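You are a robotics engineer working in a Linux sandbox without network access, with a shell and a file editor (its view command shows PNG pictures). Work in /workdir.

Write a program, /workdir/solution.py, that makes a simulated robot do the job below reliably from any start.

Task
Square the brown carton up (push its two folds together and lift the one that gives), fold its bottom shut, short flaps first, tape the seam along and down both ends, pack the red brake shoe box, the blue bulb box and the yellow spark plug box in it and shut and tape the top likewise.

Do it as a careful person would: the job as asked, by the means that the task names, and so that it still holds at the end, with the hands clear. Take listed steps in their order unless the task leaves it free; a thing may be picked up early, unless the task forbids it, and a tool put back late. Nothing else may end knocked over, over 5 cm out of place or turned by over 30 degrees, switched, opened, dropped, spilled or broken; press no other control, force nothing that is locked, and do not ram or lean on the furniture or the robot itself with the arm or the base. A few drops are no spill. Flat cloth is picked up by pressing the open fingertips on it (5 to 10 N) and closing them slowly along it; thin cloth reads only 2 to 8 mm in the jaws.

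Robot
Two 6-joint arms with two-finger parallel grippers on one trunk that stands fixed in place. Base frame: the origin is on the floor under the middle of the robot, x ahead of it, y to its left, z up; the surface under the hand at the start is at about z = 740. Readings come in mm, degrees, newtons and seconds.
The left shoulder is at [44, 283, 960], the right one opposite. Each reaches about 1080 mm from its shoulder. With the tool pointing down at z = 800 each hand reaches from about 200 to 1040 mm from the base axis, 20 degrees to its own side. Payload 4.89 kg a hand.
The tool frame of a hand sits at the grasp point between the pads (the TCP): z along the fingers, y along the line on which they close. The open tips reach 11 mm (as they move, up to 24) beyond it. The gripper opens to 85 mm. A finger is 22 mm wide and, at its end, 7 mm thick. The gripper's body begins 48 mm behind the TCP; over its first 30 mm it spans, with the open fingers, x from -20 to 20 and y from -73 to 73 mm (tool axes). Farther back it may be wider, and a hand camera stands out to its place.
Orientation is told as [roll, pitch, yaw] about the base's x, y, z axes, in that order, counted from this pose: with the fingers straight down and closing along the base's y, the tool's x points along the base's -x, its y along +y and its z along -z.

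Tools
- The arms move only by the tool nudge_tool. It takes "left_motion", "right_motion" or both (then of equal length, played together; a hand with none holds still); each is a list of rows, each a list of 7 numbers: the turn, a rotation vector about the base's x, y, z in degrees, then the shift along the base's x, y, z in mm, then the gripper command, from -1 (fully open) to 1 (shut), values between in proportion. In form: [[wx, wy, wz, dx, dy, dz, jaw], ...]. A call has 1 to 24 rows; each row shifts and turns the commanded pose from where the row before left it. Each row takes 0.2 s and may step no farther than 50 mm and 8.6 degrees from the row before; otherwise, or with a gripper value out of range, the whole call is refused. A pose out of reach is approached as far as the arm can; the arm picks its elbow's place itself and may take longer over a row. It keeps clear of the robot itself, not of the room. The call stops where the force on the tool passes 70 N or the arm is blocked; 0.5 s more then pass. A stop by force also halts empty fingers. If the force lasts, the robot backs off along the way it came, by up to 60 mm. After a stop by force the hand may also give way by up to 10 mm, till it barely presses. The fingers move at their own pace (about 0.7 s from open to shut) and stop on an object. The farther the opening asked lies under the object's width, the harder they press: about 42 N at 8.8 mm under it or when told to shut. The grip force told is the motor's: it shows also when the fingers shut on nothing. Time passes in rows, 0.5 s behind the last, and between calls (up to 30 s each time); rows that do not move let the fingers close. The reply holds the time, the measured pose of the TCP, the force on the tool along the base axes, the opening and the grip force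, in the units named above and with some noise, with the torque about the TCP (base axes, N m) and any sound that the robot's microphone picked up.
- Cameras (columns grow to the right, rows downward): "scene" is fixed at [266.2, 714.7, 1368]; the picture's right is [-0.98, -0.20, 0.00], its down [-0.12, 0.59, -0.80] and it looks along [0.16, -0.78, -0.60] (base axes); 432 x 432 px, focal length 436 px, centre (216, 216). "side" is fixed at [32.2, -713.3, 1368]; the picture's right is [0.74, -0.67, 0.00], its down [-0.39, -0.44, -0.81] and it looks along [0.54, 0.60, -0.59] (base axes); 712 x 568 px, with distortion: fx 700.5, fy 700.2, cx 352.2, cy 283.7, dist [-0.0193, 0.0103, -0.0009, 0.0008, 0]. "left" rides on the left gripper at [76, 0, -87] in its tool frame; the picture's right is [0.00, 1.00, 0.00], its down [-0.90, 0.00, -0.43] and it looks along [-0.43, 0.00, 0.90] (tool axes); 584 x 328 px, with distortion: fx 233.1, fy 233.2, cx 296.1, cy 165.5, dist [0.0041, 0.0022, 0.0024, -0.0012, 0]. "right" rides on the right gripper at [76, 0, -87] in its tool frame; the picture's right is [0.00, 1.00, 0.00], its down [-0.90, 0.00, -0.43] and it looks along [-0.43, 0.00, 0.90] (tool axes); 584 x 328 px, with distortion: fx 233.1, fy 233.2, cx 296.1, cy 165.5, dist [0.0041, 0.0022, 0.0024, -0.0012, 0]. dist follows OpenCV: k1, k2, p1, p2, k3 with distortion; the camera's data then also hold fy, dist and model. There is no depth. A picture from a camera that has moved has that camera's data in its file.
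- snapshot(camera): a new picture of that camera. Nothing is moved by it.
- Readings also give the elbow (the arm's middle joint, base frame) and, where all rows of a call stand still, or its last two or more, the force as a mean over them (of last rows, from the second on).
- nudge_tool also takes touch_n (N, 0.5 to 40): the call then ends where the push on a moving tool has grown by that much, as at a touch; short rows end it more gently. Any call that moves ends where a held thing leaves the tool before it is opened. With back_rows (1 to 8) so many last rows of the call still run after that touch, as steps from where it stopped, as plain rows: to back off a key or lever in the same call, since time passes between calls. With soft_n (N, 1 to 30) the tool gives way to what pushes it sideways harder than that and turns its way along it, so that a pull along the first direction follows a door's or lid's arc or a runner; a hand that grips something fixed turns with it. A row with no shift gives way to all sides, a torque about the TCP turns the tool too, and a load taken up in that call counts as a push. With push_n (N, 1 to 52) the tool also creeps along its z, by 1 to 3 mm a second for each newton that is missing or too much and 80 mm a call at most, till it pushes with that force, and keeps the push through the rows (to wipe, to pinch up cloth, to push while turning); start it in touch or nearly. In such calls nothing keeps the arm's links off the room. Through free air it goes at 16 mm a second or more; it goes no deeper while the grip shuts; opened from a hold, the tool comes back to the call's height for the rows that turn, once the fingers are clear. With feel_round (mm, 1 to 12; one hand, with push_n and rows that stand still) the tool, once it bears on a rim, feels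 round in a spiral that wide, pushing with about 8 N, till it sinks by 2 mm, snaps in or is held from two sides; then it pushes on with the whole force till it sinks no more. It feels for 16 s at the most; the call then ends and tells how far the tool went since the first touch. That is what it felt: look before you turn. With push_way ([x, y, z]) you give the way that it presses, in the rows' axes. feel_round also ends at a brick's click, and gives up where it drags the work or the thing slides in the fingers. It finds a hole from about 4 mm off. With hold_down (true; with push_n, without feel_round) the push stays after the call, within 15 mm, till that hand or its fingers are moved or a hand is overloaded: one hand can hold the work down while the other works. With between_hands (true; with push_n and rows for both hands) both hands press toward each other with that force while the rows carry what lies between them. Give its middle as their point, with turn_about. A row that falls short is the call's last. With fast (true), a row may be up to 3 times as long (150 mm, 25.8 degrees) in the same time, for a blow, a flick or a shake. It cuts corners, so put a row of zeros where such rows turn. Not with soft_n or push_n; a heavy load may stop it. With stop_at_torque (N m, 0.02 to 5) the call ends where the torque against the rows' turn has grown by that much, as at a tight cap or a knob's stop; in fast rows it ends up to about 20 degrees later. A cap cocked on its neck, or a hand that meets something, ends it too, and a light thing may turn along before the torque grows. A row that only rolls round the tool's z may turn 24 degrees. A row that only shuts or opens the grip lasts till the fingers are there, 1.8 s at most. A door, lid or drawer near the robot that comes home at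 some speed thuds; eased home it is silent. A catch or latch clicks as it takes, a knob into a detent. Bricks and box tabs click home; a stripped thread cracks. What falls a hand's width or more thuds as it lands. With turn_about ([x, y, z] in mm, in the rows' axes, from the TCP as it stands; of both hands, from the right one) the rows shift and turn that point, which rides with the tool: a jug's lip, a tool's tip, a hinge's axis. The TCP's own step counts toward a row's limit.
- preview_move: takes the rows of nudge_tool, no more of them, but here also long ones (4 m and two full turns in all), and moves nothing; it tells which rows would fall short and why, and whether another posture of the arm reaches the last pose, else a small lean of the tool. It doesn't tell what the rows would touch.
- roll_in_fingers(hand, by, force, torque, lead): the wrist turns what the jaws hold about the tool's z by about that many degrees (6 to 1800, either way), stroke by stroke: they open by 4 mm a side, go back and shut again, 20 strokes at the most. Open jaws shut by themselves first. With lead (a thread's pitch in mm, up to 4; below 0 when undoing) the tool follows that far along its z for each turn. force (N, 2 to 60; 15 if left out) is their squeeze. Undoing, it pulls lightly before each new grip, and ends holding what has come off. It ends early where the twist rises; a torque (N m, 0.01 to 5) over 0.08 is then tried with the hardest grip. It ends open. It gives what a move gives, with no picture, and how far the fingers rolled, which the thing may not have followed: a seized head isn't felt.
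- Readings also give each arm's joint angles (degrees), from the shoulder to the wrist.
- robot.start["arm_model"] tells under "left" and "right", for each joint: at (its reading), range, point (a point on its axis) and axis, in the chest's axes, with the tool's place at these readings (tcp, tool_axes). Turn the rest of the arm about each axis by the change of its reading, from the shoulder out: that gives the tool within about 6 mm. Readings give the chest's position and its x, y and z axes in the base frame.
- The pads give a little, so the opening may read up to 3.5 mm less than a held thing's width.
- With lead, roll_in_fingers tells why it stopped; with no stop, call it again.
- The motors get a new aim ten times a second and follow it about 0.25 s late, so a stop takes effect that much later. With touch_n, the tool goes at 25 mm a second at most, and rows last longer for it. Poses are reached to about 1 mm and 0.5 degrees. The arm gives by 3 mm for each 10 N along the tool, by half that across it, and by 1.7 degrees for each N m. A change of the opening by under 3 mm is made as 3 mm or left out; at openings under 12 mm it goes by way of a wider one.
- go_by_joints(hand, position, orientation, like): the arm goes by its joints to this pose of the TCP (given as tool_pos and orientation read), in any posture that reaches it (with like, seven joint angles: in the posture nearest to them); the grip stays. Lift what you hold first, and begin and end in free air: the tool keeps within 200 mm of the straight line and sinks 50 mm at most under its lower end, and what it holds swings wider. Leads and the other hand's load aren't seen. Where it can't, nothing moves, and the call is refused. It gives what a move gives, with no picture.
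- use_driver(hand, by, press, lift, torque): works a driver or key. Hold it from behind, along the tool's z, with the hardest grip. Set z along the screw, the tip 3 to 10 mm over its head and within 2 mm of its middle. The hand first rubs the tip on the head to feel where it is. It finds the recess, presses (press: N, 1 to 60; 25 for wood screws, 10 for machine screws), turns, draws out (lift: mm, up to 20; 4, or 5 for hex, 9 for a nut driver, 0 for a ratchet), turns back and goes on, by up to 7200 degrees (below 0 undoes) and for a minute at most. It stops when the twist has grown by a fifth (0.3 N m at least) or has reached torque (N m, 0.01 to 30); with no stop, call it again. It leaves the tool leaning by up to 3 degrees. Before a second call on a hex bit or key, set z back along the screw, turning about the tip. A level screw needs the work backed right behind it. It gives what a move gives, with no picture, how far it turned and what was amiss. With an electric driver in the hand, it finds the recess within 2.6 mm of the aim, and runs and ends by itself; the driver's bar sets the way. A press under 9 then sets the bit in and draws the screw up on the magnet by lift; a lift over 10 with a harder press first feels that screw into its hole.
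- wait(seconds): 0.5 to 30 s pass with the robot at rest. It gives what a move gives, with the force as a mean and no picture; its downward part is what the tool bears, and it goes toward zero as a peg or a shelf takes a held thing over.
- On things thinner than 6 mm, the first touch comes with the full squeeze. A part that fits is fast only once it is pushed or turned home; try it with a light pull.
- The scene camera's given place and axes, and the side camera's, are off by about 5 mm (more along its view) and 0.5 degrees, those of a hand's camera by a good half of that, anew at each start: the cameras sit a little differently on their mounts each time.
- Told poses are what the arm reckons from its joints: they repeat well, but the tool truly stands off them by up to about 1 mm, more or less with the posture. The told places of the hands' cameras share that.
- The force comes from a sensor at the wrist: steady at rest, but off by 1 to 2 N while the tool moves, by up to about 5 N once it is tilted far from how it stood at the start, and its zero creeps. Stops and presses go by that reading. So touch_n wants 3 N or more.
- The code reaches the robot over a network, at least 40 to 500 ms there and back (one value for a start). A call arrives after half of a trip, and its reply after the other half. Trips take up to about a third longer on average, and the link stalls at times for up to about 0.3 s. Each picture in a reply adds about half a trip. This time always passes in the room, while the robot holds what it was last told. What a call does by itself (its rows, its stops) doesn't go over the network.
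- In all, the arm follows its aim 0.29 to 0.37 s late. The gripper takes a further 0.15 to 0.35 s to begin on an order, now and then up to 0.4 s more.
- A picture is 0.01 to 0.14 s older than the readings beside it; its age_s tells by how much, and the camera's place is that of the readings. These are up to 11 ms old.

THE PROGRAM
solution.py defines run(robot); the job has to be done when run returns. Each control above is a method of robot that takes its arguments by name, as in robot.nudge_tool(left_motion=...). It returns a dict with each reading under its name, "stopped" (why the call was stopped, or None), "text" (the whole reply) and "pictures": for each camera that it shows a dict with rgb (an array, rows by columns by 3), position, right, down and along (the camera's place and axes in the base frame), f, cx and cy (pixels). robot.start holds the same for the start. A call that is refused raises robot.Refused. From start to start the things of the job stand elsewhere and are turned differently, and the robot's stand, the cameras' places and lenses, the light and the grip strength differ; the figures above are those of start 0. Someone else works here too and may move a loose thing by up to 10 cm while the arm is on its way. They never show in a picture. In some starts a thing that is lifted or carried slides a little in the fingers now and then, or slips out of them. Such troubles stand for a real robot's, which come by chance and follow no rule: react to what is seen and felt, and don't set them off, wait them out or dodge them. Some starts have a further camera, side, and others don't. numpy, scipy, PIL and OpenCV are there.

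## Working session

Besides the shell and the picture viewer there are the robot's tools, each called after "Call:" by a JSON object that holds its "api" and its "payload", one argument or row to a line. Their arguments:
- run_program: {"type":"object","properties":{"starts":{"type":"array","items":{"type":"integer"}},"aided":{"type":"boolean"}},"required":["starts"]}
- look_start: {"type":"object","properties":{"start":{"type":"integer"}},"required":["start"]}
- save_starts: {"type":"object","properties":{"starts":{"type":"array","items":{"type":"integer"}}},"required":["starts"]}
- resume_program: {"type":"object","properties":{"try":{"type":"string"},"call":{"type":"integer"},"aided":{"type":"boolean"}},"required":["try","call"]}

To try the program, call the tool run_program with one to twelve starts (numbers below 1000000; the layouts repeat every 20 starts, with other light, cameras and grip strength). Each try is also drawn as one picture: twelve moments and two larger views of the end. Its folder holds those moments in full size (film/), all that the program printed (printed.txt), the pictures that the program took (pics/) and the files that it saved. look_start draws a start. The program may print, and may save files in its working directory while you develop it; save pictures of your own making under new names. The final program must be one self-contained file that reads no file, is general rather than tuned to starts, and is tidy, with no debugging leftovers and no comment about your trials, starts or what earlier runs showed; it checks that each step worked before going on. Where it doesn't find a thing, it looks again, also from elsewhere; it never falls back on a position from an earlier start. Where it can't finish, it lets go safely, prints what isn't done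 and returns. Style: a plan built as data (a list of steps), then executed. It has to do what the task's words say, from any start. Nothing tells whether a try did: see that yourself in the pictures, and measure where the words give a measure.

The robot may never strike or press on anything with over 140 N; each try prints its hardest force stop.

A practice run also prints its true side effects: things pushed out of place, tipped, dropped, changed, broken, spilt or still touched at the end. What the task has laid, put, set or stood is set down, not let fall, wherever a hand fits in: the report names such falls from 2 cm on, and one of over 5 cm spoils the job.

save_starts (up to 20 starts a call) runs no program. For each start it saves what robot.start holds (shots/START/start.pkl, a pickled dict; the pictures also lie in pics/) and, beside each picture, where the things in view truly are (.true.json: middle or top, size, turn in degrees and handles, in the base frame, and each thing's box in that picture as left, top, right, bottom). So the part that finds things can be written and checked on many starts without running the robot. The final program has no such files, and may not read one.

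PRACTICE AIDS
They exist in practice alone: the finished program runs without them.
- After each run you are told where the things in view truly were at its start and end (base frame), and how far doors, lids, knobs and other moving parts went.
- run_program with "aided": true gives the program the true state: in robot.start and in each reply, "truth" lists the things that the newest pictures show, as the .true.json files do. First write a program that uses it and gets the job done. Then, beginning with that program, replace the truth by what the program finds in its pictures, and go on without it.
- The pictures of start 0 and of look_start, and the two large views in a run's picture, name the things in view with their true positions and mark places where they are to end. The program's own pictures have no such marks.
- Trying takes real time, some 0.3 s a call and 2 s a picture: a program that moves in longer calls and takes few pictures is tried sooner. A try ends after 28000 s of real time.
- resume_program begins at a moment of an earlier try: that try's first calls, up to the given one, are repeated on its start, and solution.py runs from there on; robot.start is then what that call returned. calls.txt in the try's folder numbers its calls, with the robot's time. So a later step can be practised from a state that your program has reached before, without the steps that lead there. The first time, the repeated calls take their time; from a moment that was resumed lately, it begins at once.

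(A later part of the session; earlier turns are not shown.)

```bash
cd /workdir; cat dev/motion.py dev/places.py
```

```text
# ---------------------------------------------------------------- moving

class Trouble(Exception):
    """A step did not work out."""


JOINT_SWEEP = vec(1.6, 1.6, 1.2, 0.8, 0.8, 0.5)
DOWN = np.diag([-1.0, 1.0, -1.0])
SHUT, WIDE, FINGER = 0.0, 85.0, 22.0
NO_LOAD = np.zeros((0, 4))
REST = {'left': pose((400, 330, 1150), DOWN), 'right': pose((400, -520, 1150), DOWN)}


class Arms:
    """The two arms: their commanded poses, their readings, and moves that keep clear of the known things."""

    def __init__(self, robot):
        self.robot, self.read = robot, dict(robot.start)
        self.aim = {h: self.pose(h) for h in HANDS}
        self.jaw = {h: SHUT if self.read[h + '_finger_force'] > 10 else min(self.width(h), WIDE) for h in HANDS}
        self.load = {h: NO_LOAD for h in HANDS}
        self.blocks = {'table': Block(pose((700, 0, TABLE - 100)), (540, 1200, 100))}
        self.random = np.random.default_rng(0)
        self.sounds = ''

    def note(self, reply):
        self.read.update(reply)
        self.sounds += str(reply.get('heard') or '')

    def pose(self, hand):
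        R = Rotation.from_euler('xyz', self.read[hand + '_orientation'], degrees=True).as_matrix()
        return pose(self.read[hand + '_tool_pos'], R @ DOWN)

    def force(self, hand):
        return np.array(self.read[hand + '_wrist_force'], float)

    def torque(self, hand):
        return np.array(self.read[hand + '_wrist_torque'], float)

    def width(self, hand):
        return self.read[hand + '_grip_width']

    def wait(self, seconds=0.5):
        self.note(self.robot.wait(seconds=seconds))

    def run(self, paths, step=45.0, turn=8.0, **options):
        """Play the hands' lists of poses together. False if the robot stopped early."""
        paths = {h: [p] if np.ndim(p) == 2 else list(p) for h, p in paths.items()}
        at, moments = {h: self.aim[h] for h in paths}, []
        for goals in zip(*paths.values()):
            goals = dict(zip(paths, goals))
            n = int(max(np.ceil(np.max(np.divide(apart(at[h], goals[h]), (step, turn))) - 1e-6) for h in paths))
            n = max(n, 1)
            moments += [{h: blend(at[h], goals[h], (i + 1) / n) for h in paths} for i in range(n)]
            at = goals
        while moments:
            rows = {h: [] for h in paths}
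            for moment in moments[:24]:
                for h, T in moment.items():
                    row = [*turn_between(self.aim[h], T), *(T - self.aim[h])[:3, 3], 1 - 2 * self.jaw[h] / WIDE]
                    rows[h].append([float(x) for x in row])
                    self.aim[h] = T
            self.note(self.robot.nudge_tool(**{h + '_motion': r for h, r in rows.items()}, **options))
            if 'out of reach' in self.read['text']:
                self.read['stopped'] = self.read['stopped'] or 'a pose was out of reach'
            stopped = self.read['stopped']
            if not stopped:
                moments = moments[24:]
                continue
            self.aim = {h: self.pose(h) for h in HANDS}
            if 'held thing' not in stopped or any(len(self.load[h]) for h in paths):
                return False
            # Empty fingers have merely parted from what they were pushing: go on from here.
            done = np.argmin([sum(sum(apart(self.aim[h], m[h])) for h in paths) for m in moments[:24]])
            return self.run({h: [m[h] for m in moments[done:]] for h in paths}, step, turn, **options)
        return True

    def move(self, paths, **options):
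        if not self.run(paths, **options):
            raise Trouble('a move was stopped: ' + self.read['stopped'])

    def shift(self, hand, d, **options):
        self.move({hand: shifted(self.aim[hand], d)}, **options)

    def touch(self, hand, goal, newtons=4.0, step=4.0):
        """Go toward a pose till something is felt. Returns the distance that was left to go."""
        self.run({hand: goal}, step=step, touch_n=newtons)
        return apart(self.aim[hand], goal)[0]

    def hold_down(self, hand, newtons):
        """Press straight down, and keep pressing till the hand is moved again."""
        self.move({hand: [self.aim[hand]] * 8}, push_n=newtons, push_way=[0, 0, -1], hold_down=True)
        self.aim[hand] = self.pose(hand)

    def grip(self, hand, width):
        self.jaw[hand] = width
        self.move({hand: self.aim[hand]})

    def spheres(self, hand):
        return np.vstack([hand_spheres(min(max(self.jaw[hand], self.width(hand)), WIDE)), self.load[hand]])

    def between_arms(self, hand, q):
        """The gap between one arm at these joint angles and the other where it is."""
        other = OTHER[hand]
        still = arm_spheres(other, joints_for(other, self.aim[other][None]), self.spheres(other))
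        return np.nan_to_num(gap(arm_spheres(hand, q, self.spheres(hand)), still), nan=999.0)

    def room(self, hand, q):
        return np.array([*clearances(hand, q, self.spheres(hand), self.blocks).values(), self.between_arms(hand, q)])

    def easiest(self, hand, choices):
        """The index of the list of poses with room enough whose first is the least way off."""
        choices = np.array(choices)
        room = least_room({hand: (choices, self.spheres(hand))}, self.blocks)
        way = np.abs(joints_for(hand, choices[:, 0]) - joints_for(hand, self.aim[hand][None])) @ JOINT_SWEEP
        if room.max() < 0:
            raise Trouble('the %s hand cannot get there' % hand)
        return int(np.nanargmax(10 * np.minimum(room, 40) - way))

    def go(self, goals):
        """Take the hands to their poses one after the other; an arm that is in the way goes to rest first."""
        def free(hand):
            return self.between_arms(hand, joints_for(hand, goals[hand][None]))[0]

        for hand in sorted(goals, key=free, reverse=True):
            if free(hand) < 12:
                self.travel(OTHER[hand], REST[OTHER[hand]])
            self.travel(hand, goals[hand])

    def travel(self, hand, goal, margin=30.0):
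        """Take a hand to a pose along a way that keeps clear of everything known."""
        ends = joints_for(hand, np.array([self.aim[hand], goal]))
        if not (np.abs(ends[1] - JOINT_RANGE.mean(1)) <= np.ptp(JOINT_RANGE, axis=1) / 2).all():
            raise Trouble('a pose is out of reach of the %s hand' % hand)
        at_ends = self.room(hand, ends) - 4

        def line(a, b, fine):
            return np.linspace(a, b, int(np.abs((b - a) * JOINT_SWEEP).max() / fine) + 2)

        def free(a, b):
            q = line(a, b, 3.0)
            away = np.abs(q[:, None] - ends).max(-1).T
            need = np.minimum(margin, (at_ends[:, :, None] + 0.8 * away).min(1))
            return (self.room(hand, q) >= need).all()

        way = self.find_way(hand, ends, free)
        for a, b in zip(way, way[1:]):
            self.move({hand: self.thin(skeleton(hand, line(a, b, 1.0))[0]) + [goal] * 2 * (b is way[-1])})
        # Rows are steps from a commanded pose, so what the arm stands off in free air is taken out here.
        if np.max(np.divide(apart(self.pose(hand), goal), (1.0, 0.4))) > 1:
            self.aim[hand] = self.pose(hand)
            self.move({hand: [goal] * 2})

    def find_way(self, hand, ends, free):
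        """Corners of a free way in joint space: straight, over the top, or by two growing trees."""
        start, goal = ends
        lifted = [joints_for(hand, np.array([shifted(T, up * Z) for T in skeleton(hand, ends)[0]]))
                  for up in (70, 150, 250)]
        ways = [[start, goal]] + [[start, *q[part], goal] for q in lifted if not np.isnan(q).any()
                                  for part in ([0], [1], [0, 1])]
        for way in ways:
            if all(free(a, b) for a, b in zip(way, way[1:])):
                return way
        trees = [[[start]], [[goal]]]
        for i in range(1500):
            grown, other = trees[i % 2], trees[1 - i % 2]
            target = start + (goal - start) * self.random.random() + self.random.normal(0, 20 + i / 40, 6)
            branch = min(grown, key=lambda b: np.linalg.norm(b[-1] - target))
            tip = branch[-1] + (target - branch[-1]) * min(1, 25 / np.linalg.norm(target - branch[-1]))
            if not free(branch[-1], tip):
                continue
            grown.append(branch + [tip])
            nearest = min(other, key=lambda b: np.linalg.norm(b[-1] - tip))
            if free(nearest[-1], tip):
                way = (grown[-1] + nearest[::-1])[::-1 if i % 2 else 1]
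                short = [0]
                while short[-1] < len(way) - 1:
                    k = short[-1]
                    short.append(next(j for j in range(len(way) - 1, k, -1) if j == k + 1 or free(way[k], way[j])))
                return [way[k] for k in short]
        raise Trouble('no free way for the %s hand' % hand)

    @staticmethod
    def thin(poses):
        """As few of these closely spaced poses as one row each allows."""
        kept = [poses[0]]
        for T, following in zip(poses[1:], poses[2:]):
            distance, angle = apart(kept[-1], following)
            if distance > 44 or angle > 7.9:
                kept.append(T)
        return kept[1:] + [poses[-1]]


# ---------------------------------------------------------------- choosing where to work

ENOUGH = 40.0


def pair_room(poses, hands, widths, blocks):
    """The least clearance of each choice in an array of poses [choice, moment, hand]."""
    return least_room({h: (poses[:, :, i], hand_spheres(w)) for i, (h, w) in enumerate(zip(hands, widths))}, blocks)


def best_place(ground, ys, yaws, tests, cost):
    """The place on the table with the most room under all tests, less its cost; and that score.

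    Each test sees only the places still in the race, and the best few are tried again more finely."""
    choices = flat_pose(*cuboid(ground.front + np.arange(110, 340, 18), ys, yaws).T)
    for _ in range(2):
        room = np.full(len(choices), ENOUGH)
        for test in tests:
            keep = room >= min(np.sort(room)[-160:][0], 0)
            choices = choices[keep]
            room = np.minimum(room[keep], test(choices))
        scores = room - cost(choices)
        best = choices[np.argsort(-scores)[:4]]
        choices = (best[:, None] @ flat_pose(*cuboid((-7, 0, 7), (-7, 0, 7), (-3, 0, 3)).T, z=0)).reshape(-1, 4, 4)
    return best[0], scores.max()


def lifting_place(flat, goal, angle):
    """The carton slides from where it lies to its goal while it is lifted."""
    return slide(flat, goal, np.interp(angle, (15, 60), (0, 1)))


def lifting_hands(flat, goal, angles, mirrored):
    hands = np.array([squaring_hands(a) for a in angles])
    places = np.stack([lifting_place(flat, goal, a) for a in angles], -3)
    return places[..., None, :, :] @ (MIRROR @ hands @ MIRROR if mirrored else hands)


def carrying_hands(start, goal, roll, quarter, tilt, folds, fractions):
    """Hand poses [moment, hand] that carry the clamped carton just over the table and roll it by `quarter`."""
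    hands = [clamp_hands(middle_height(roll + quarter * t, folds) + 15, tilt + quarter * t, -8) for t in fractions]
    return np.stack([slide(start, goal, t) for t in fractions], -3)[..., None, :, :] @ np.array(hands)


def carrying_room(start, goal, roll, quarter, tilt, folds, blocks):
    """Clearance for carrying the carton to each of the goals, and for the hands' ways in and out."""
    path = carrying_hands(start, goal, roll, quarter, tilt, folds, np.linspace(0, 1, 4))
    ends = [F[..., None, :, :] @ clamp_hover(middle_height(roll + q, folds), tilt + q)
            for F, q in ((start + 0 * goal, 0), (goal, quarter))]
    return pair_room(np.concatenate([path, np.stack(ends, 1)], 1), HANDS, (70, 70), blocks)


def clamp_hover(height, tilt):
    return backed(clamp_hands(height, tilt, 38), 30)


def squaring_place(flat, ground, blocks):
    """Where to square and turn the carton; whether the left hand lifts it."""
    def leaning_carton(choices):
        rooms = []
        for angle in (28, 38, 48, 60, 90, 137):
            section = [(u + d * cosd(angle), d * sind(angle)) for u in np.linspace(-124, 124, 7) for d in (0,)]
            section += [(u + d * cosd(angle), d * sind(angle)) for u in (-124, 124) for d in (45, 90, 130, 170)]
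            points = place(lifting_place(flat, choices, angle),
                           [(u, v, z) for u, z in section for v in np.linspace(-136, 136, 5)])
            rooms.append(np.min([blocks[name].distance(points) for name in blocks if name != 'table'], (0, 2)))
        return np.min(rooms, 0) + 15

    def turning(choices):
        tubes = [clamp_hands(height, tilt, gap_mm) for height, tilt in ((88, 30), (54, 30), (175, -15), (88, -60))
                 for gap_mm in (-8, 45)]
        level = choices @ pose(R=rot(Z, 180 * mirrored))
        return pair_room(level[:, None, None] @ np.array(tubes), HANDS, (70, 70), blocks)

    def lifting(choices):
        hands, high = HANDS[::-1] if mirrored else HANDS, {n: b for n, b in blocks.items() if n != 'table'}
        both = pair_room(lifting_hands(flat, choices, (30, 42, 54, 70, 94), mirrored), hands, (60, 50), high)
        alone = lifting_hands(flat, choices, (115, 137), mirrored)[:, :, 1]
        return np.minimum(both + 10, least_room({hands[1]: (alone, hand_spheres(50))}, high))

    def cost(choices):
        turn = np.abs(wrap(yaw_of(choices) - yaw_of(flat)))
        return 0.02 * np.linalg.norm(choices[:, :2, 3] - flat[:2, 3], axis=1) + 0.06 * turn

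    tests = [lambda c: ground.room_for(c, cuboid((-124, 0, 134), (-136, 0, 136), (0,))), leaning_carton, turning, lifting]
    found = []
    for mirrored in (False, True):
        yaws = np.arange(-90, -55, 10) + 180 * mirrored
        if np.abs(wrap(yaws - yaw_of(flat))).min() < 100:
            found.append((*best_place(ground, np.arange(-340, 20, 18), yaws, tests, cost), mirrored))
    goal, _, mirrored = max(found, key=lambda f: f[1])
    return goal, mirrored


def folding_room(places, end, kind, hands, blocks):
    moments = [pose(60 * Z) @ flap_hands(kind, 0, 20)] + [flap_hands(kind, a) for a in (0, PUSHED_TO[end, kind])]
    if (end, kind) == (TOP, LONG_FLAPS):
        moments += [(flap_hands(kind, COVERING)[0], keeping_hand(up)) for up in (-10, 125)]
    return pair_room((places @ pose(RIM_HEIGHT[end] * Z))[:, None, None] @ np.array(moments), hands, (50, 50), blocks)


def folding_hands(at, end, kind, blocks):
    """Which hand takes which of two facing flaps."""
    return max((HANDS, HANDS[::-1]), key=lambda hands: folding_room(at[None], end, kind, hands, blocks))


def taping_room(places, end, blocks):
    def on(run, i):
        return (*run[i], run[3])

    first, second = holding_hand(*FIRST_HOLD)[0], holding_hand(*SECOND_HOLD)[0]
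    moments = [(shifted(first, 70 * Z), GUN_ARRIVES), (first, on(FIRST_END, 0)), (first, (-AT_END - 9, 28, 5)),
               (first, on(SEAM, 0)), (shifted(first, 25 * Z), (FIRST_HOLD_UNTIL, ON_SEAM, SEAM[3])),
               (shifted(second, 50 * Z), (SECOND_HOLD_FROM, ON_SEAM, SEAM[3])),
               (second, on(SEAM, 1)), (second, on(SECOND_END, 1)), (second, GUN_LEAVES)]
    rims = (places @ pose(RIM_HEIGHT[end] * Z))[:, None]
    with_gun = np.vstack([hand_spheres(HANDLE_WIDTH), riding(GUN_SPHERES, GUN_GRIP)])
    return least_room({'left': (rims @ np.array([m[0] for m in moments]), hand_spheres(WIDE)),
                       'right': (rims @ np.array([gun_at(*m[1]) for m in moments]) @ GUN_GRIP, with_gun)}, blocks)


def packing_hands(hue, size, way):
    """Tool poses over the carton's place: above it, inside its flaps, over the box's spot, and on it."""
    down = packed_pose(hue, size, way) @ box_grip(hue, size)
    inside = pose((0.6 * down[0, 3], -22 * down[1, 0], down[2, 3] + 48), packed_level(hue, way))
    return np.array([shifted(inside, 160 * Z), inside, shifted(down, 42 * Z), down])


def packed_level(hue, way):
    return (flat_pose(0, 0, yaw_of(packed_pose(hue, BOX_SIZES[hue], way))) @ pose(R=DOWN))[:3, :3]


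def packing_room(places, way, blocks):
    moments = np.concatenate([packing_hands(hue, size, way)[[0, 3]] for hue, size in BOX_SIZES.items()])
    high = {name: b for name, b in blocks.items() if name != 'table'}
    return least_room({'left': (places[:, None] @ moments, hand_spheres(56))}, high)


def closing_tests(ground, blocks):
    """Tests of the room that the carton leaves, at a place, for folding, taping and packing."""
    def folding(choices):
        return np.min([np.max([folding_room(choices, end, kind, hands, blocks) for hands in (HANDS, HANDS[::-1])], 0)
                       for end in (BOTTOM, TOP) for kind in (SHORT_FLAPS, LONG_FLAPS)], 0)

    return [lambda c: ground.room_for(c, FOOTPRINT), lambda c: taping_room(c, BOTTOM, blocks),
            lambda c: taping_room(c, TOP, blocks), folding,
            lambda c: np.max([packing_room(c, way, blocks) for way in range(4)], 0)]


def closing_place(turning, ground, blocks):
    """Where the carton is to stand for folding, taping and packing."""
    def carrying(choices):
        shut = np.repeat((90, 0), 4).reshape(2, 2, 2)
        return np.max([carrying_room(turning, choices, 0, 0, tilt, shut, blocks) for tilt in (-40, -20, 0, 20)], 0)

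    def cost(choices):
        way = np.linalg.norm(choices[:, :2, 3] - turning[:2, 3], axis=1)
        return 0.01 * way + 0.15 * ground.overhang(choices, FOOTPRINT) + 0.2 * np.abs(yaw_of(choices) + 126)

    return best_place(ground, np.arange(-330, -40, 18), np.arange(-164, -105, 7),
                      closing_tests(ground, blocks) + [carrying], cost)[0]
```

```bash
cd /workdir; cat dev/things.py
```

```text
# ---------------------------------------------------------------- the things and the ways to handle them

CARD = 3.5
LONG, SHORT, FLAP = 240.0, 170.0, 85.0
LONG_HINGE, SHORT_HINGE = 50.5, 47.0
BOTTOM, TOP = 0, 1
SHORT_FLAPS, LONG_FLAPS = 0, 1
ROLL_WITH_END_UP = {BOTTOM: 180, TOP: 0}
RIM_HEIGHT = {BOTTOM: 2 * LONG_HINGE + FLAP, TOP: 2 * LONG_HINGE + CARD}
# Card springs back: how far each pair of flaps is pushed (less over the packed boxes), and where it then rests.
PUSHED_TO = {(BOTTOM, SHORT_FLAPS): 133, (TOP, SHORT_FLAPS): 110, (BOTTOM, LONG_FLAPS): 90, (TOP, LONG_FLAPS): 90}
RESTS_AT = {(BOTTOM, SHORT_FLAPS): 88, (TOP, SHORT_FLAPS): 71, (BOTTOM, LONG_FLAPS): 53, (TOP, LONG_FLAPS): 53}
# From this angle on, one long flap keeps the short flaps down.
COVERING = 55
FLAT = 3
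FOOTPRINT = cuboid(np.linspace(-124, 124, 7), np.linspace(-89, 89, 5), (0,))

# The gun's frame: x along the handle toward the head, y toward the roll, z along the roller's axis.
GUN = [('handle', np.vstack([cuboid((-55, 76), (-11, 11), (-10, 10)), cuboid((-55, 76), (-5, 5), (-16, 16))])),
       ('roll', drum(130.5, 26, 53, (-24, 24))), ('handle', drum(130.5, 26, 35.5, (26,)))]
GUN_HEIGHT, HANDLE_WIDTH = 29.0, 22.0
GUN_SPHERES = vec((-42, 0, 0, 20), (-10, 0, 0, 20), (22, 0, 0, 20), (131, 26, 0, 59), (192, -13, 0, 34),
                  (224, -26, 16, 20), (224, -26, -16, 20))
GUN_GRIP = aim((59, 0, 4), X * sind(22) - Z * cosd(22), -X)
ROLLER, ROLLER_RADIUS = vec(235, -33, 0), 12.5

BOARD_HEIGHT = 18.0
LEAFLET_FOOT = pose((-96, 0, 0), rot(Y, 27))
LEAFLET = [('paper', place(LEAFLET_FOOT, cuboid((0,), (-210, 210), (0, 297))))]
BOX_SIZES = {'red': (115, 56, 36), 'blue': (78, 46, 44), 'yellow': (90, 28, 27)}
# Where each box goes so that the hand fits in beside it: x, y, yaw and roll in the carton, and the grip's offset.
PACKING = {'red': (-53, -11, -56, -5, 14), 'blue': (57, -18, -127, 8, 8), 'yellow': (-3, 32, 139, -8, -20)}


def leaning_parts(angle):
    """The carton on its lower long wall, with its short walls lifted by `angle` toward +x."""
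    lower = cuboid((-121, 121), (-134, 134), (2,))
    return [('card', np.vstack([lower, lower + (SHORT * cosd(angle), 0, max(SHORT * sind(angle) - 2, 7))]))]


def carton_parts(roll, folds):
    """The panels of the squared carton over its place on the table; x runs along the long walls.

    `folds[end, kind, side]` are the angles of the flaps."""
    panels = []
    for kind, (out, across, half, wide, hinge) in enumerate(((X, Y, LONG / 2, SHORT / 2, SHORT_HINGE),
                                                             (Y, X, SHORT / 2, LONG / 2, LONG_HINGE))):
        for side in (0, 1):
            axes = np.array([(2 * side - 1) * out, across, Z])
            panels.append(cuboid((half, half + CARD), (-wide - CARD, wide + CARD), (-hinge, hinge)) @ axes)
            for end in (BOTTOM, TOP):
                flap = place(pose((half, 0, hinge), rot(Y, -folds[end, kind, side])),
                             cuboid((0, CARD), (-wide, wide), (0, FLAP)))
                panels.append(flap * (1, 1, 2 * end - 1) @ axes)
    turned = np.array(panels) @ rot(X, roll).T
    return [('open card', panel - turned[..., 2].min() * Z) for panel in turned]


def middle_height(roll, folds):
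    return carton_parts(roll, folds)[0][1][:, 2].mean()


def block_round(T, parts):
    corners = np.vstack([points for _, points in parts])
    return Block(T @ pose((corners.min(0) + corners.max(0)) / 2), np.ptp(corners, axis=0) / 2)


def riding(spheres, grip):
    """Spheres of a held thing, in the frame of the tool that stands at `grip` in the thing's frame."""
    return np.column_stack([place(inv(grip), spheres[:, :3]), spheres[:, 3]])


def backed(T, distance):
    return T @ pose((0, 0, -distance))


def fingertips(point, outward, lean, width, up=Z):
    """The hand leaning from `up` toward `outward`, camera outside, the inner edge of both tips at `point`."""
    T = aim(point, -up * cosd(lean) - outward * sind(lean), outward)
    return T @ pose((FINGER / 2, 0, -tip_length(width)))


def squaring_hands(angle):
    """Hand poses at the low fold and at the rising fold, in the frame of the carton's lower long wall.

    On its way up the second hand turns so that one finger comes to bear on the top wall: from there on it
    holds the carton by itself."""
    lean = np.clip(angle - 65, 0, 30)
    squeeze = np.interp(angle, (8, 15, 25), (16, 8, 0))
    rise = 22 * sind(lean)
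    low = vec(-121 + squeeze + rise * cosd(angle) - np.interp(angle, (20, 70), (0, 3)), 0, 1 + rise)
    tilt, twist = np.interp(angle, (40, 68), (0, 26)), np.interp(angle, (68, 88), (0, 60))
    depth = np.interp(angle, (0, 30, 70, 86, 92, 110, 135), (15, 22, 20, 20, 25, 25, 23.5))
    height = max(1, 2 * CARD + SHORT * sind(angle) - depth)
    at_corner = SHORT * cosd(angle) + CARD * sind(angle) - (depth - CARD) * sind(tilt) * sind(twist)
    on_wall = ((height - CARD) * cosd(angle) + CARD) / sind(angle) if angle > 60 else at_corner
    high = vec(120 + max(at_corner, on_wall) - squeeze, 22 - 18 * sind(tilt), height)
    turned = pose(high, rot(Z, -twist) @ rot(X, -tilt)) @ fingertips(vec(0, -25, 0), X, 0, 50)
    return np.array([fingertips(low, -X, lean, 60), turned])


def clamp_hands(height, tilt, gap_mm):
    """Hand poses on the two end walls at a height over the carton's place, tilted about its length."""
    return np.array([fingertips(s * X * (LONG / 2 + CARD + gap_mm) + height * Z, s * X, 30, 70, rot(X, tilt) @ Z)
                     for s in (-1, 1)])


def flap_hands(kind, angle, gap_mm=0.0):
    """Hand poses on two facing flaps folded in by `angle`, from the middle of the long flaps' hinges (the rim)."""
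    axis, half, height = (Y, SHORT / 2, 0) if kind == LONG_FLAPS else (X, LONG / 2, SHORT_HINGE - LONG_HINGE)
    radius = np.interp(angle, (0, 60), (70, 60))
    lean = np.interp(angle, (0, 60, 90, 135), (12, 24, 24, 24) if kind == LONG_FLAPS else (6, 16, 18, 12))
    out = half - radius * sind(angle) + (CARD + gap_mm) * cosd(angle)
    up = height + radius * cosd(angle) + (CARD + gap_mm) * sind(angle)
    return np.array([fingertips(s * out * axis + up * Z, s * axis, lean, 50) for s in (-1, 1)])


def keeping_hand(up):
    """The hand that keeps both short flaps down, a finger on each, beside the long flap on the rim's +y side."""
    return fingertips(vec(0, 22, up), Y, 6, WIDE)


def gun_at(along, up, lean):
    """The gun's pose with its roller's axis at (along, up) from the rim, rolling toward the rim's +x."""
    return aim(vec(along, 0, up), Y, X * sind(lean) - Z * cosd(lean)) @ pose(-ROLLER)


def holding_hand(along, stagger, radius, lean, angle=90):
    """The pose (from the rim) and the opening that keep a fingertip on the same spot of each long flap as it shuts.

    The spots are `radius` from the hinges and `stagger` before and behind `along`, so that the hand can lean aside."""
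    across = SHORT / 2 - radius * sind(angle) + CARD * cosd(angle)
    width = min(2 * np.hypot(stagger, across) - 7, WIDE)
    middle = vec(along, 0, radius * cosd(angle) + CARD * sind(angle))
    return fingertips(middle, -unit((across, stagger, 0)), lean, width) @ pose(-FINGER * X), width


AT_END, ON_SEAM = LONG / 2 + CARD + ROLLER_RADIUS, CARD + ROLLER_RADIUS
# The roller's straight runs: from and to (along, up), the way that it presses, and the gun's lean.
FIRST_END = ((-AT_END, -56), (-AT_END, -4), (1, 0), 5)
SEAM = ((-117, ON_SEAM), (120, ON_SEAM), (0, -1), -20)
SECOND_END = ((AT_END, -6), (AT_END, -56), (-1, 0), -60)
GUN_ARRIVES, GUN_LEAVES = (-AT_END - 32, -8, 5), (AT_END + 25, 105, -60)
# The other hand holds the flaps shut till the roller is on them, and steadies the carton for the second end.
FIRST_HOLD, FIRST_HOLD_UNTIL = (80, 29, 62, 45), -78
SECOND_HOLD, SECOND_HOLD_FROM = (-85, 0, 44, 15), 80


def box_grip(hue, size):
    """The tool's pose in a box's frame."""
    return pose((PACKING[hue][4], 0, size[2] / 2 + tip_length(size[1]) - 20), DOWN)


def packed_pose(hue, size, way):
    """A box's pose just over the floor of the upright carton, in one of four mirrored layouts."""
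    x, y, yaw, roll, _ = PACKING[hue]
    T = pose((x, y, 2 * CARD + 3 + size[2] / 2 + size[1] / 2 * sind(abs(roll))), rot(Z, yaw) @ rot(X, roll))
    return pose(R=rot(Z, 180 * (way // 2))) @ (MIRROR @ T @ MIRROR if way % 2 else T)


class Ground:
    """A map of the table top: how far each spot is from the edge and from anything that lies on it."""
    CELL, HEIGHT = 5.0, 75.0
    CORNER = vec(100, -1150, TABLE)

    def __init__(self, pictures, carton, gun):
        cells = self.CORNER + self.CELL * np.stack([*np.mgrid[:250, :380], np.zeros((250, 380))], -1)
        green = np.max([p.sample(p.hues['table'] * (p.light > -0.7), cells) for p in pictures], 0) > 0.6
        green = ndimage.binary_opening(ndimage.binary_closing(green), iterations=2)
        labels, _ = ndimage.label(ndimage.binary_opening(green, np.ones((13, 13))))
        areas = np.bincount(labels[labels > 0])
        spots = cells[np.isin(labels, np.flatnonzero(areas > areas.max() / 8))]
        (x, y), size, yaw = cv2.minAreaRect(np.float32(spots[:, :2]))
        self.table = Block(flat_pose(x, y, yaw, TABLE - 100), (size[0] / 2, size[1] / 2, 100))
        self.front, self.back = np.percentile(spots[:, 0], (0.2, 99.8))
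        taken = ~green & (self.table.distance(cells - 100 * Z) < -15) & (carton.distance(cells + 5 * Z) > 14)
        taken = ndimage.binary_opening(taken) | (gun.distance(cells + GUN_HEIGHT * Z) < 0)
        self.free = self.CELL * (ndimage.distance_transform_edt(~taken) - ndimage.distance_transform_edt(taken))

    def beside(self, points):
        index = np.nan_to_num((points - self.CORNER)[..., :2]) / self.CELL
        return ndimage.map_coordinates(self.free, np.moveaxis(index, -1, 0), order=1, mode='nearest')

    def distance(self, points):
        beside, over = self.beside(points), points[..., 2] - TABLE - self.HEIGHT
        return np.hypot(np.maximum(beside, 0), np.maximum(over, 0)) + np.minimum(np.maximum(beside, over), 0)

    def overhang(self, frames, outline):
        """For each frame, how far a footprint sticks out over the table's edge."""
        return np.maximum(self.table.distance(place(frames, outline) - 100 * Z).max(-1), 0)

    def room_for(self, frames, outline):
        return np.minimum(self.beside(place(frames, outline)).min(-1), 45 - 0.8 * self.overhang(frames, outline))


class Thing:
    """Something on the table: its painted parts over a level pose, and where it was last seen."""

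    def __init__(self, name, parts, hue, area, least, spin):
        self.name, self.parts, self.hue, self.area, self.least, self.spin = name, parts, hue, area, least, spin
        self.place = self.shape = None

    def reshape(self, *shape):
        self.shape = shape

    def shapes(self):
        """The shapes in which it may be found, the likeliest first."""
        return [self.shape or ()]

    def twins(self, T):
        """The poses that look the same as T."""
        return [T]

    def looks(self):
        return self.parts

    def corners(self):
        return np.vstack([points for _, points in self.parts])

    def distance(self, points):
        return np.min([block_round(self.place, [part]).distance(points) for part in self.parts], 0)

    def best_fit(self, pictures, within):
        """The best pose no farther than `within` from the last, the weight that it covers and how well it fits."""
        middle = self.parts[0][1].mean(0) * (1, 1, 0) * (len(self.parts) < 4)
        patches = [T for p in pictures for T in p.patches(self.hue, TABLE + 0.7 * self.corners()[:, 2].max(), *self.area)]
        seeds = [T @ pose(-middle) for T in spun(patches, self.spin)]
        if self.place is not None:
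            seeds = [self.place] + [T for T in seeds if apart(T, self.place)[0] < within]
        return fit(pictures, self.looks(), seeds, np.clip(np.ptp(self.corners()[:, 0]) / 12, 8, 30))

    def spot(self, pictures, within=140, shapes=None):
        """Find it in whichever shape fits best; the first has the benefit of the doubt. False if none fits."""
        before, found = self.shape or (), []
        for i, shape in enumerate(shapes or self.shapes()):
            self.reshape(*shape)
            T, total, quality = self.best_fit(pictures, within)
            if quality >= self.least:
                found.append((total * (1 if i else 1.03), T, shape))
        if not found:
            self.reshape(*before)
            return False
        _, T, shape = max(found, key=lambda f: f[0])
        self.reshape(*shape)
        self.place = T if self.place is None else min(self.twins(T), key=lambda twin: apart(twin, self.place)[1])
        return True


class Carton(Thing):
    """Leaning at first, by an angle that is FLAT when it lies folded; then a square tube, rolled about its length."""

    def __init__(self):
        super().__init__('carton', None, 'card', (1.5e4, 3e5), 0.4, 90)
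        self.reshape(FLAT, 0, np.zeros((2, 2, 2)))
        self.maybe = []

    def reshape(self, *shape):
        self.shape = self.lean, self.roll, self.folds = shape
        self.parts = carton_parts(self.roll, self.folds) if self.lean == 90 else leaning_parts(self.lean)

    def shapes(self):
        return [self.shape] + [s for s in self.maybe if not all(map(np.array_equal, s, self.shape))]

    def folded(self, flaps, angle):
        """Its shape with some flaps, an index into its folds, at another angle."""
        folds = self.folds.copy()
        folds[flaps] = angle
        return self.lean, self.roll, folds

    def twins(self, T):
        return [T, T @ pose((SHORT * (self.lean == FLAT), 0, 0), rot(Z, 180))]

    def distance(self, points):
        return block_round(self.place, self.parts).distance(points)

    def rim(self, end):
        return self.place @ pose(RIM_HEIGHT[end] * Z)

    def tell_sides(self, pictures):
        """The flat carton's outline is the same both ways round: the slots between its upper flaps tell which."""
        def slot_depth(T):
            depths = []
            for v, p in itertools.product((*range(-125, -55, 10), *range(65, 135, 10)), pictures):
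                across = place(T, [(u, v, 11) for u in np.arange(38, 63)])
                if p.sample(p.hues['card'], across[[0, -1]]).min() > 0.5:
                    light = p.sample(p.light, across)
                    depths.append(np.median(light) - light.min())
            return np.mean(depths or [0])

        self.place = max(self.twins(self.place), key=slot_depth)

    def tape_seen(self, end, pictures):
        """For the first end, the seam and the second end: the share of it that is more orange than the card beside it."""
        def yellowness(picture, points):
            return -picture.sample(picture.blueness, place(self.rim(end), points), np.nan)

        runs = [cuboid((s * (LONG / 2 + CARD),), (0,), np.arange(-30, -5, 4)) for s in (-1, 1)]
        shares = []
        for points, facing in ((runs[0], -X), (cuboid(np.arange(-110, 111, 10), (0,), (CARD,)), Z), (runs[1], X)):
            gains = [np.fmax(yellowness(p, points + 9 * Y), yellowness(p, points - 9 * Y))
                     - np.fmin(yellowness(p, points + 48 * Y), yellowness(p, points - 48 * Y))
                     for p in pictures if (place(inv(self.rim(end)), p.told[:3, 3]) - points[0]) @ facing > 20]
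            shares.append(np.mean(np.any(np.array(gains) > 0.12, 0)))
        return shares


class Gun(Thing):
    """`hold` is the tool's pose in the gun's frame, and `home` where the gun was first taken from."""
    hand, grip, width, opening, squeeze, spheres = 'right', GUN_GRIP, HANDLE_WIDTH, 45.0, SHUT, GUN_SPHERES

    def __init__(self):
        super().__init__('tape gun', moved(pose(GUN_HEIGHT * Z), GUN), 'red', (1500, 6000), 0.4, 180)
        self.body = pose(GUN_HEIGHT * Z)
        self.hold = self.zero = self.home = None

    def see_hold(self, picture, tool):
        """See how it sits in the fingers: it may have slid, or turned about the line on which they close.

        The first look, with the gun still on the table, sets the zero."""
        rows = np.arange(40, 150)
        widths = picture.hues['red'][rows, 170:420].sum(1)
        if np.median(widths) < 40:
            raise Trouble('the gun has slipped in the fingers')
        eye, rays = picture.rays(np.column_stack([picture.K[0, 2] + 0 * rows, rows]))
        depths = picture.K[0, 0] * 20 / np.maximum(widths, 1) / (rays @ picture.told[:3, 2])
        handle = place(GUN_GRIP @ inv(tool), eye + rays * depths[:, None]) - (GUN_GRIP[0, 3], 0, 18)
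        turn = np.degrees(np.median(handle[:, 2] / handle[:, 0]))
        middle = int(picture.K[0, 2])
        roll_shows = np.percentile(picture.blueness[200:, middle - 14:middle + 15], 20, axis=1) < -0.15
        along = -330 * np.argmax(roll_shows) / picture.K[0, 0]
        if self.zero is None:
            self.zero = vec(turn, along), self.hold
        (turn, along), first = (turn, along) - self.zero[0], self.zero[1]
        self.hold = pose(first[:3, 3] + (along * (4 < abs(along) < 25) - 0.4 * abs(turn)) * X, rot(Y, turn) @ first[:3, :3])


class Box(Thing):
    """A box that lies on the board, the table or the carton's floor, on its back or on its side."""
    hand = 'left'

    def __init__(self, hue):
        super().__init__(hue + ' box', None, hue, (250, 1.1e4), 0.35, 360)
        self.hold = self.zero = self.home = None
        self.reshape(BOARD_HEIGHT, False)

    def reshape(self, *shape):
        self.shape = self.level, self.on_side = shape
        self.size = vec(*BOX_SIZES[self.hue])[[0, 2, 1] if self.on_side else [0, 1, 2]]
        self.body = pose((self.level + self.size[2] / 2) * Z)
        self.parts = [(self.hue, place(self.body, centred(self.size)))]
        self.grip, self.width = box_grip(self.hue, self.size), self.size[1]
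        self.opening, self.squeeze = min(self.width + 26, WIDE), self.width - 9
        radius = np.hypot(*self.size[1:]) / 2
        self.spheres = np.array([(x, 0, 0, radius) for x in np.linspace(-1, 1, 3) * (self.size[0] - radius) / 2])

    def shapes(self):
        return [self.shape] + [s for s in itertools.product((BOARD_HEIGHT, 0), (False, True)) if s != self.shape]

    def twins(self, T):
        return spun([T], 180)

    def looks(self):
        """Its colour has to end where the box does."""
        return [('not ' + self.hue, place(self.body, centred(self.size + 24)))] + self.parts

    def spot(self, pictures, within=140, shapes=None):
        """A box that is still at its place also lies as it did."""
        before = self.place
        if shapes is None and before is not None:
            if super().spot(pictures, within, [self.shape]) and apart(before, self.place)[0] < 12:
                return True
            self.place = before
        return super().spot(pictures, within, shapes)

    def see_hold(self, picture, tool):
        """See how it sits in the fingers."""
        def hold(p):
            return pose(self.grip[:3, 3] + (p[1], 0, p[2]), rot(Y, p[0]) @ self.grip[:3, :3])

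        def seen(p):
            return agreement([picture], moved(tool @ inv(hold(p)), [(self.hue, centred(self.size))]))

        p = climb(lambda p: seen(p)[0], (5, 5, 5), (1, 0.3))
        self.slid = p, seen(p), seen(0 * p)
```

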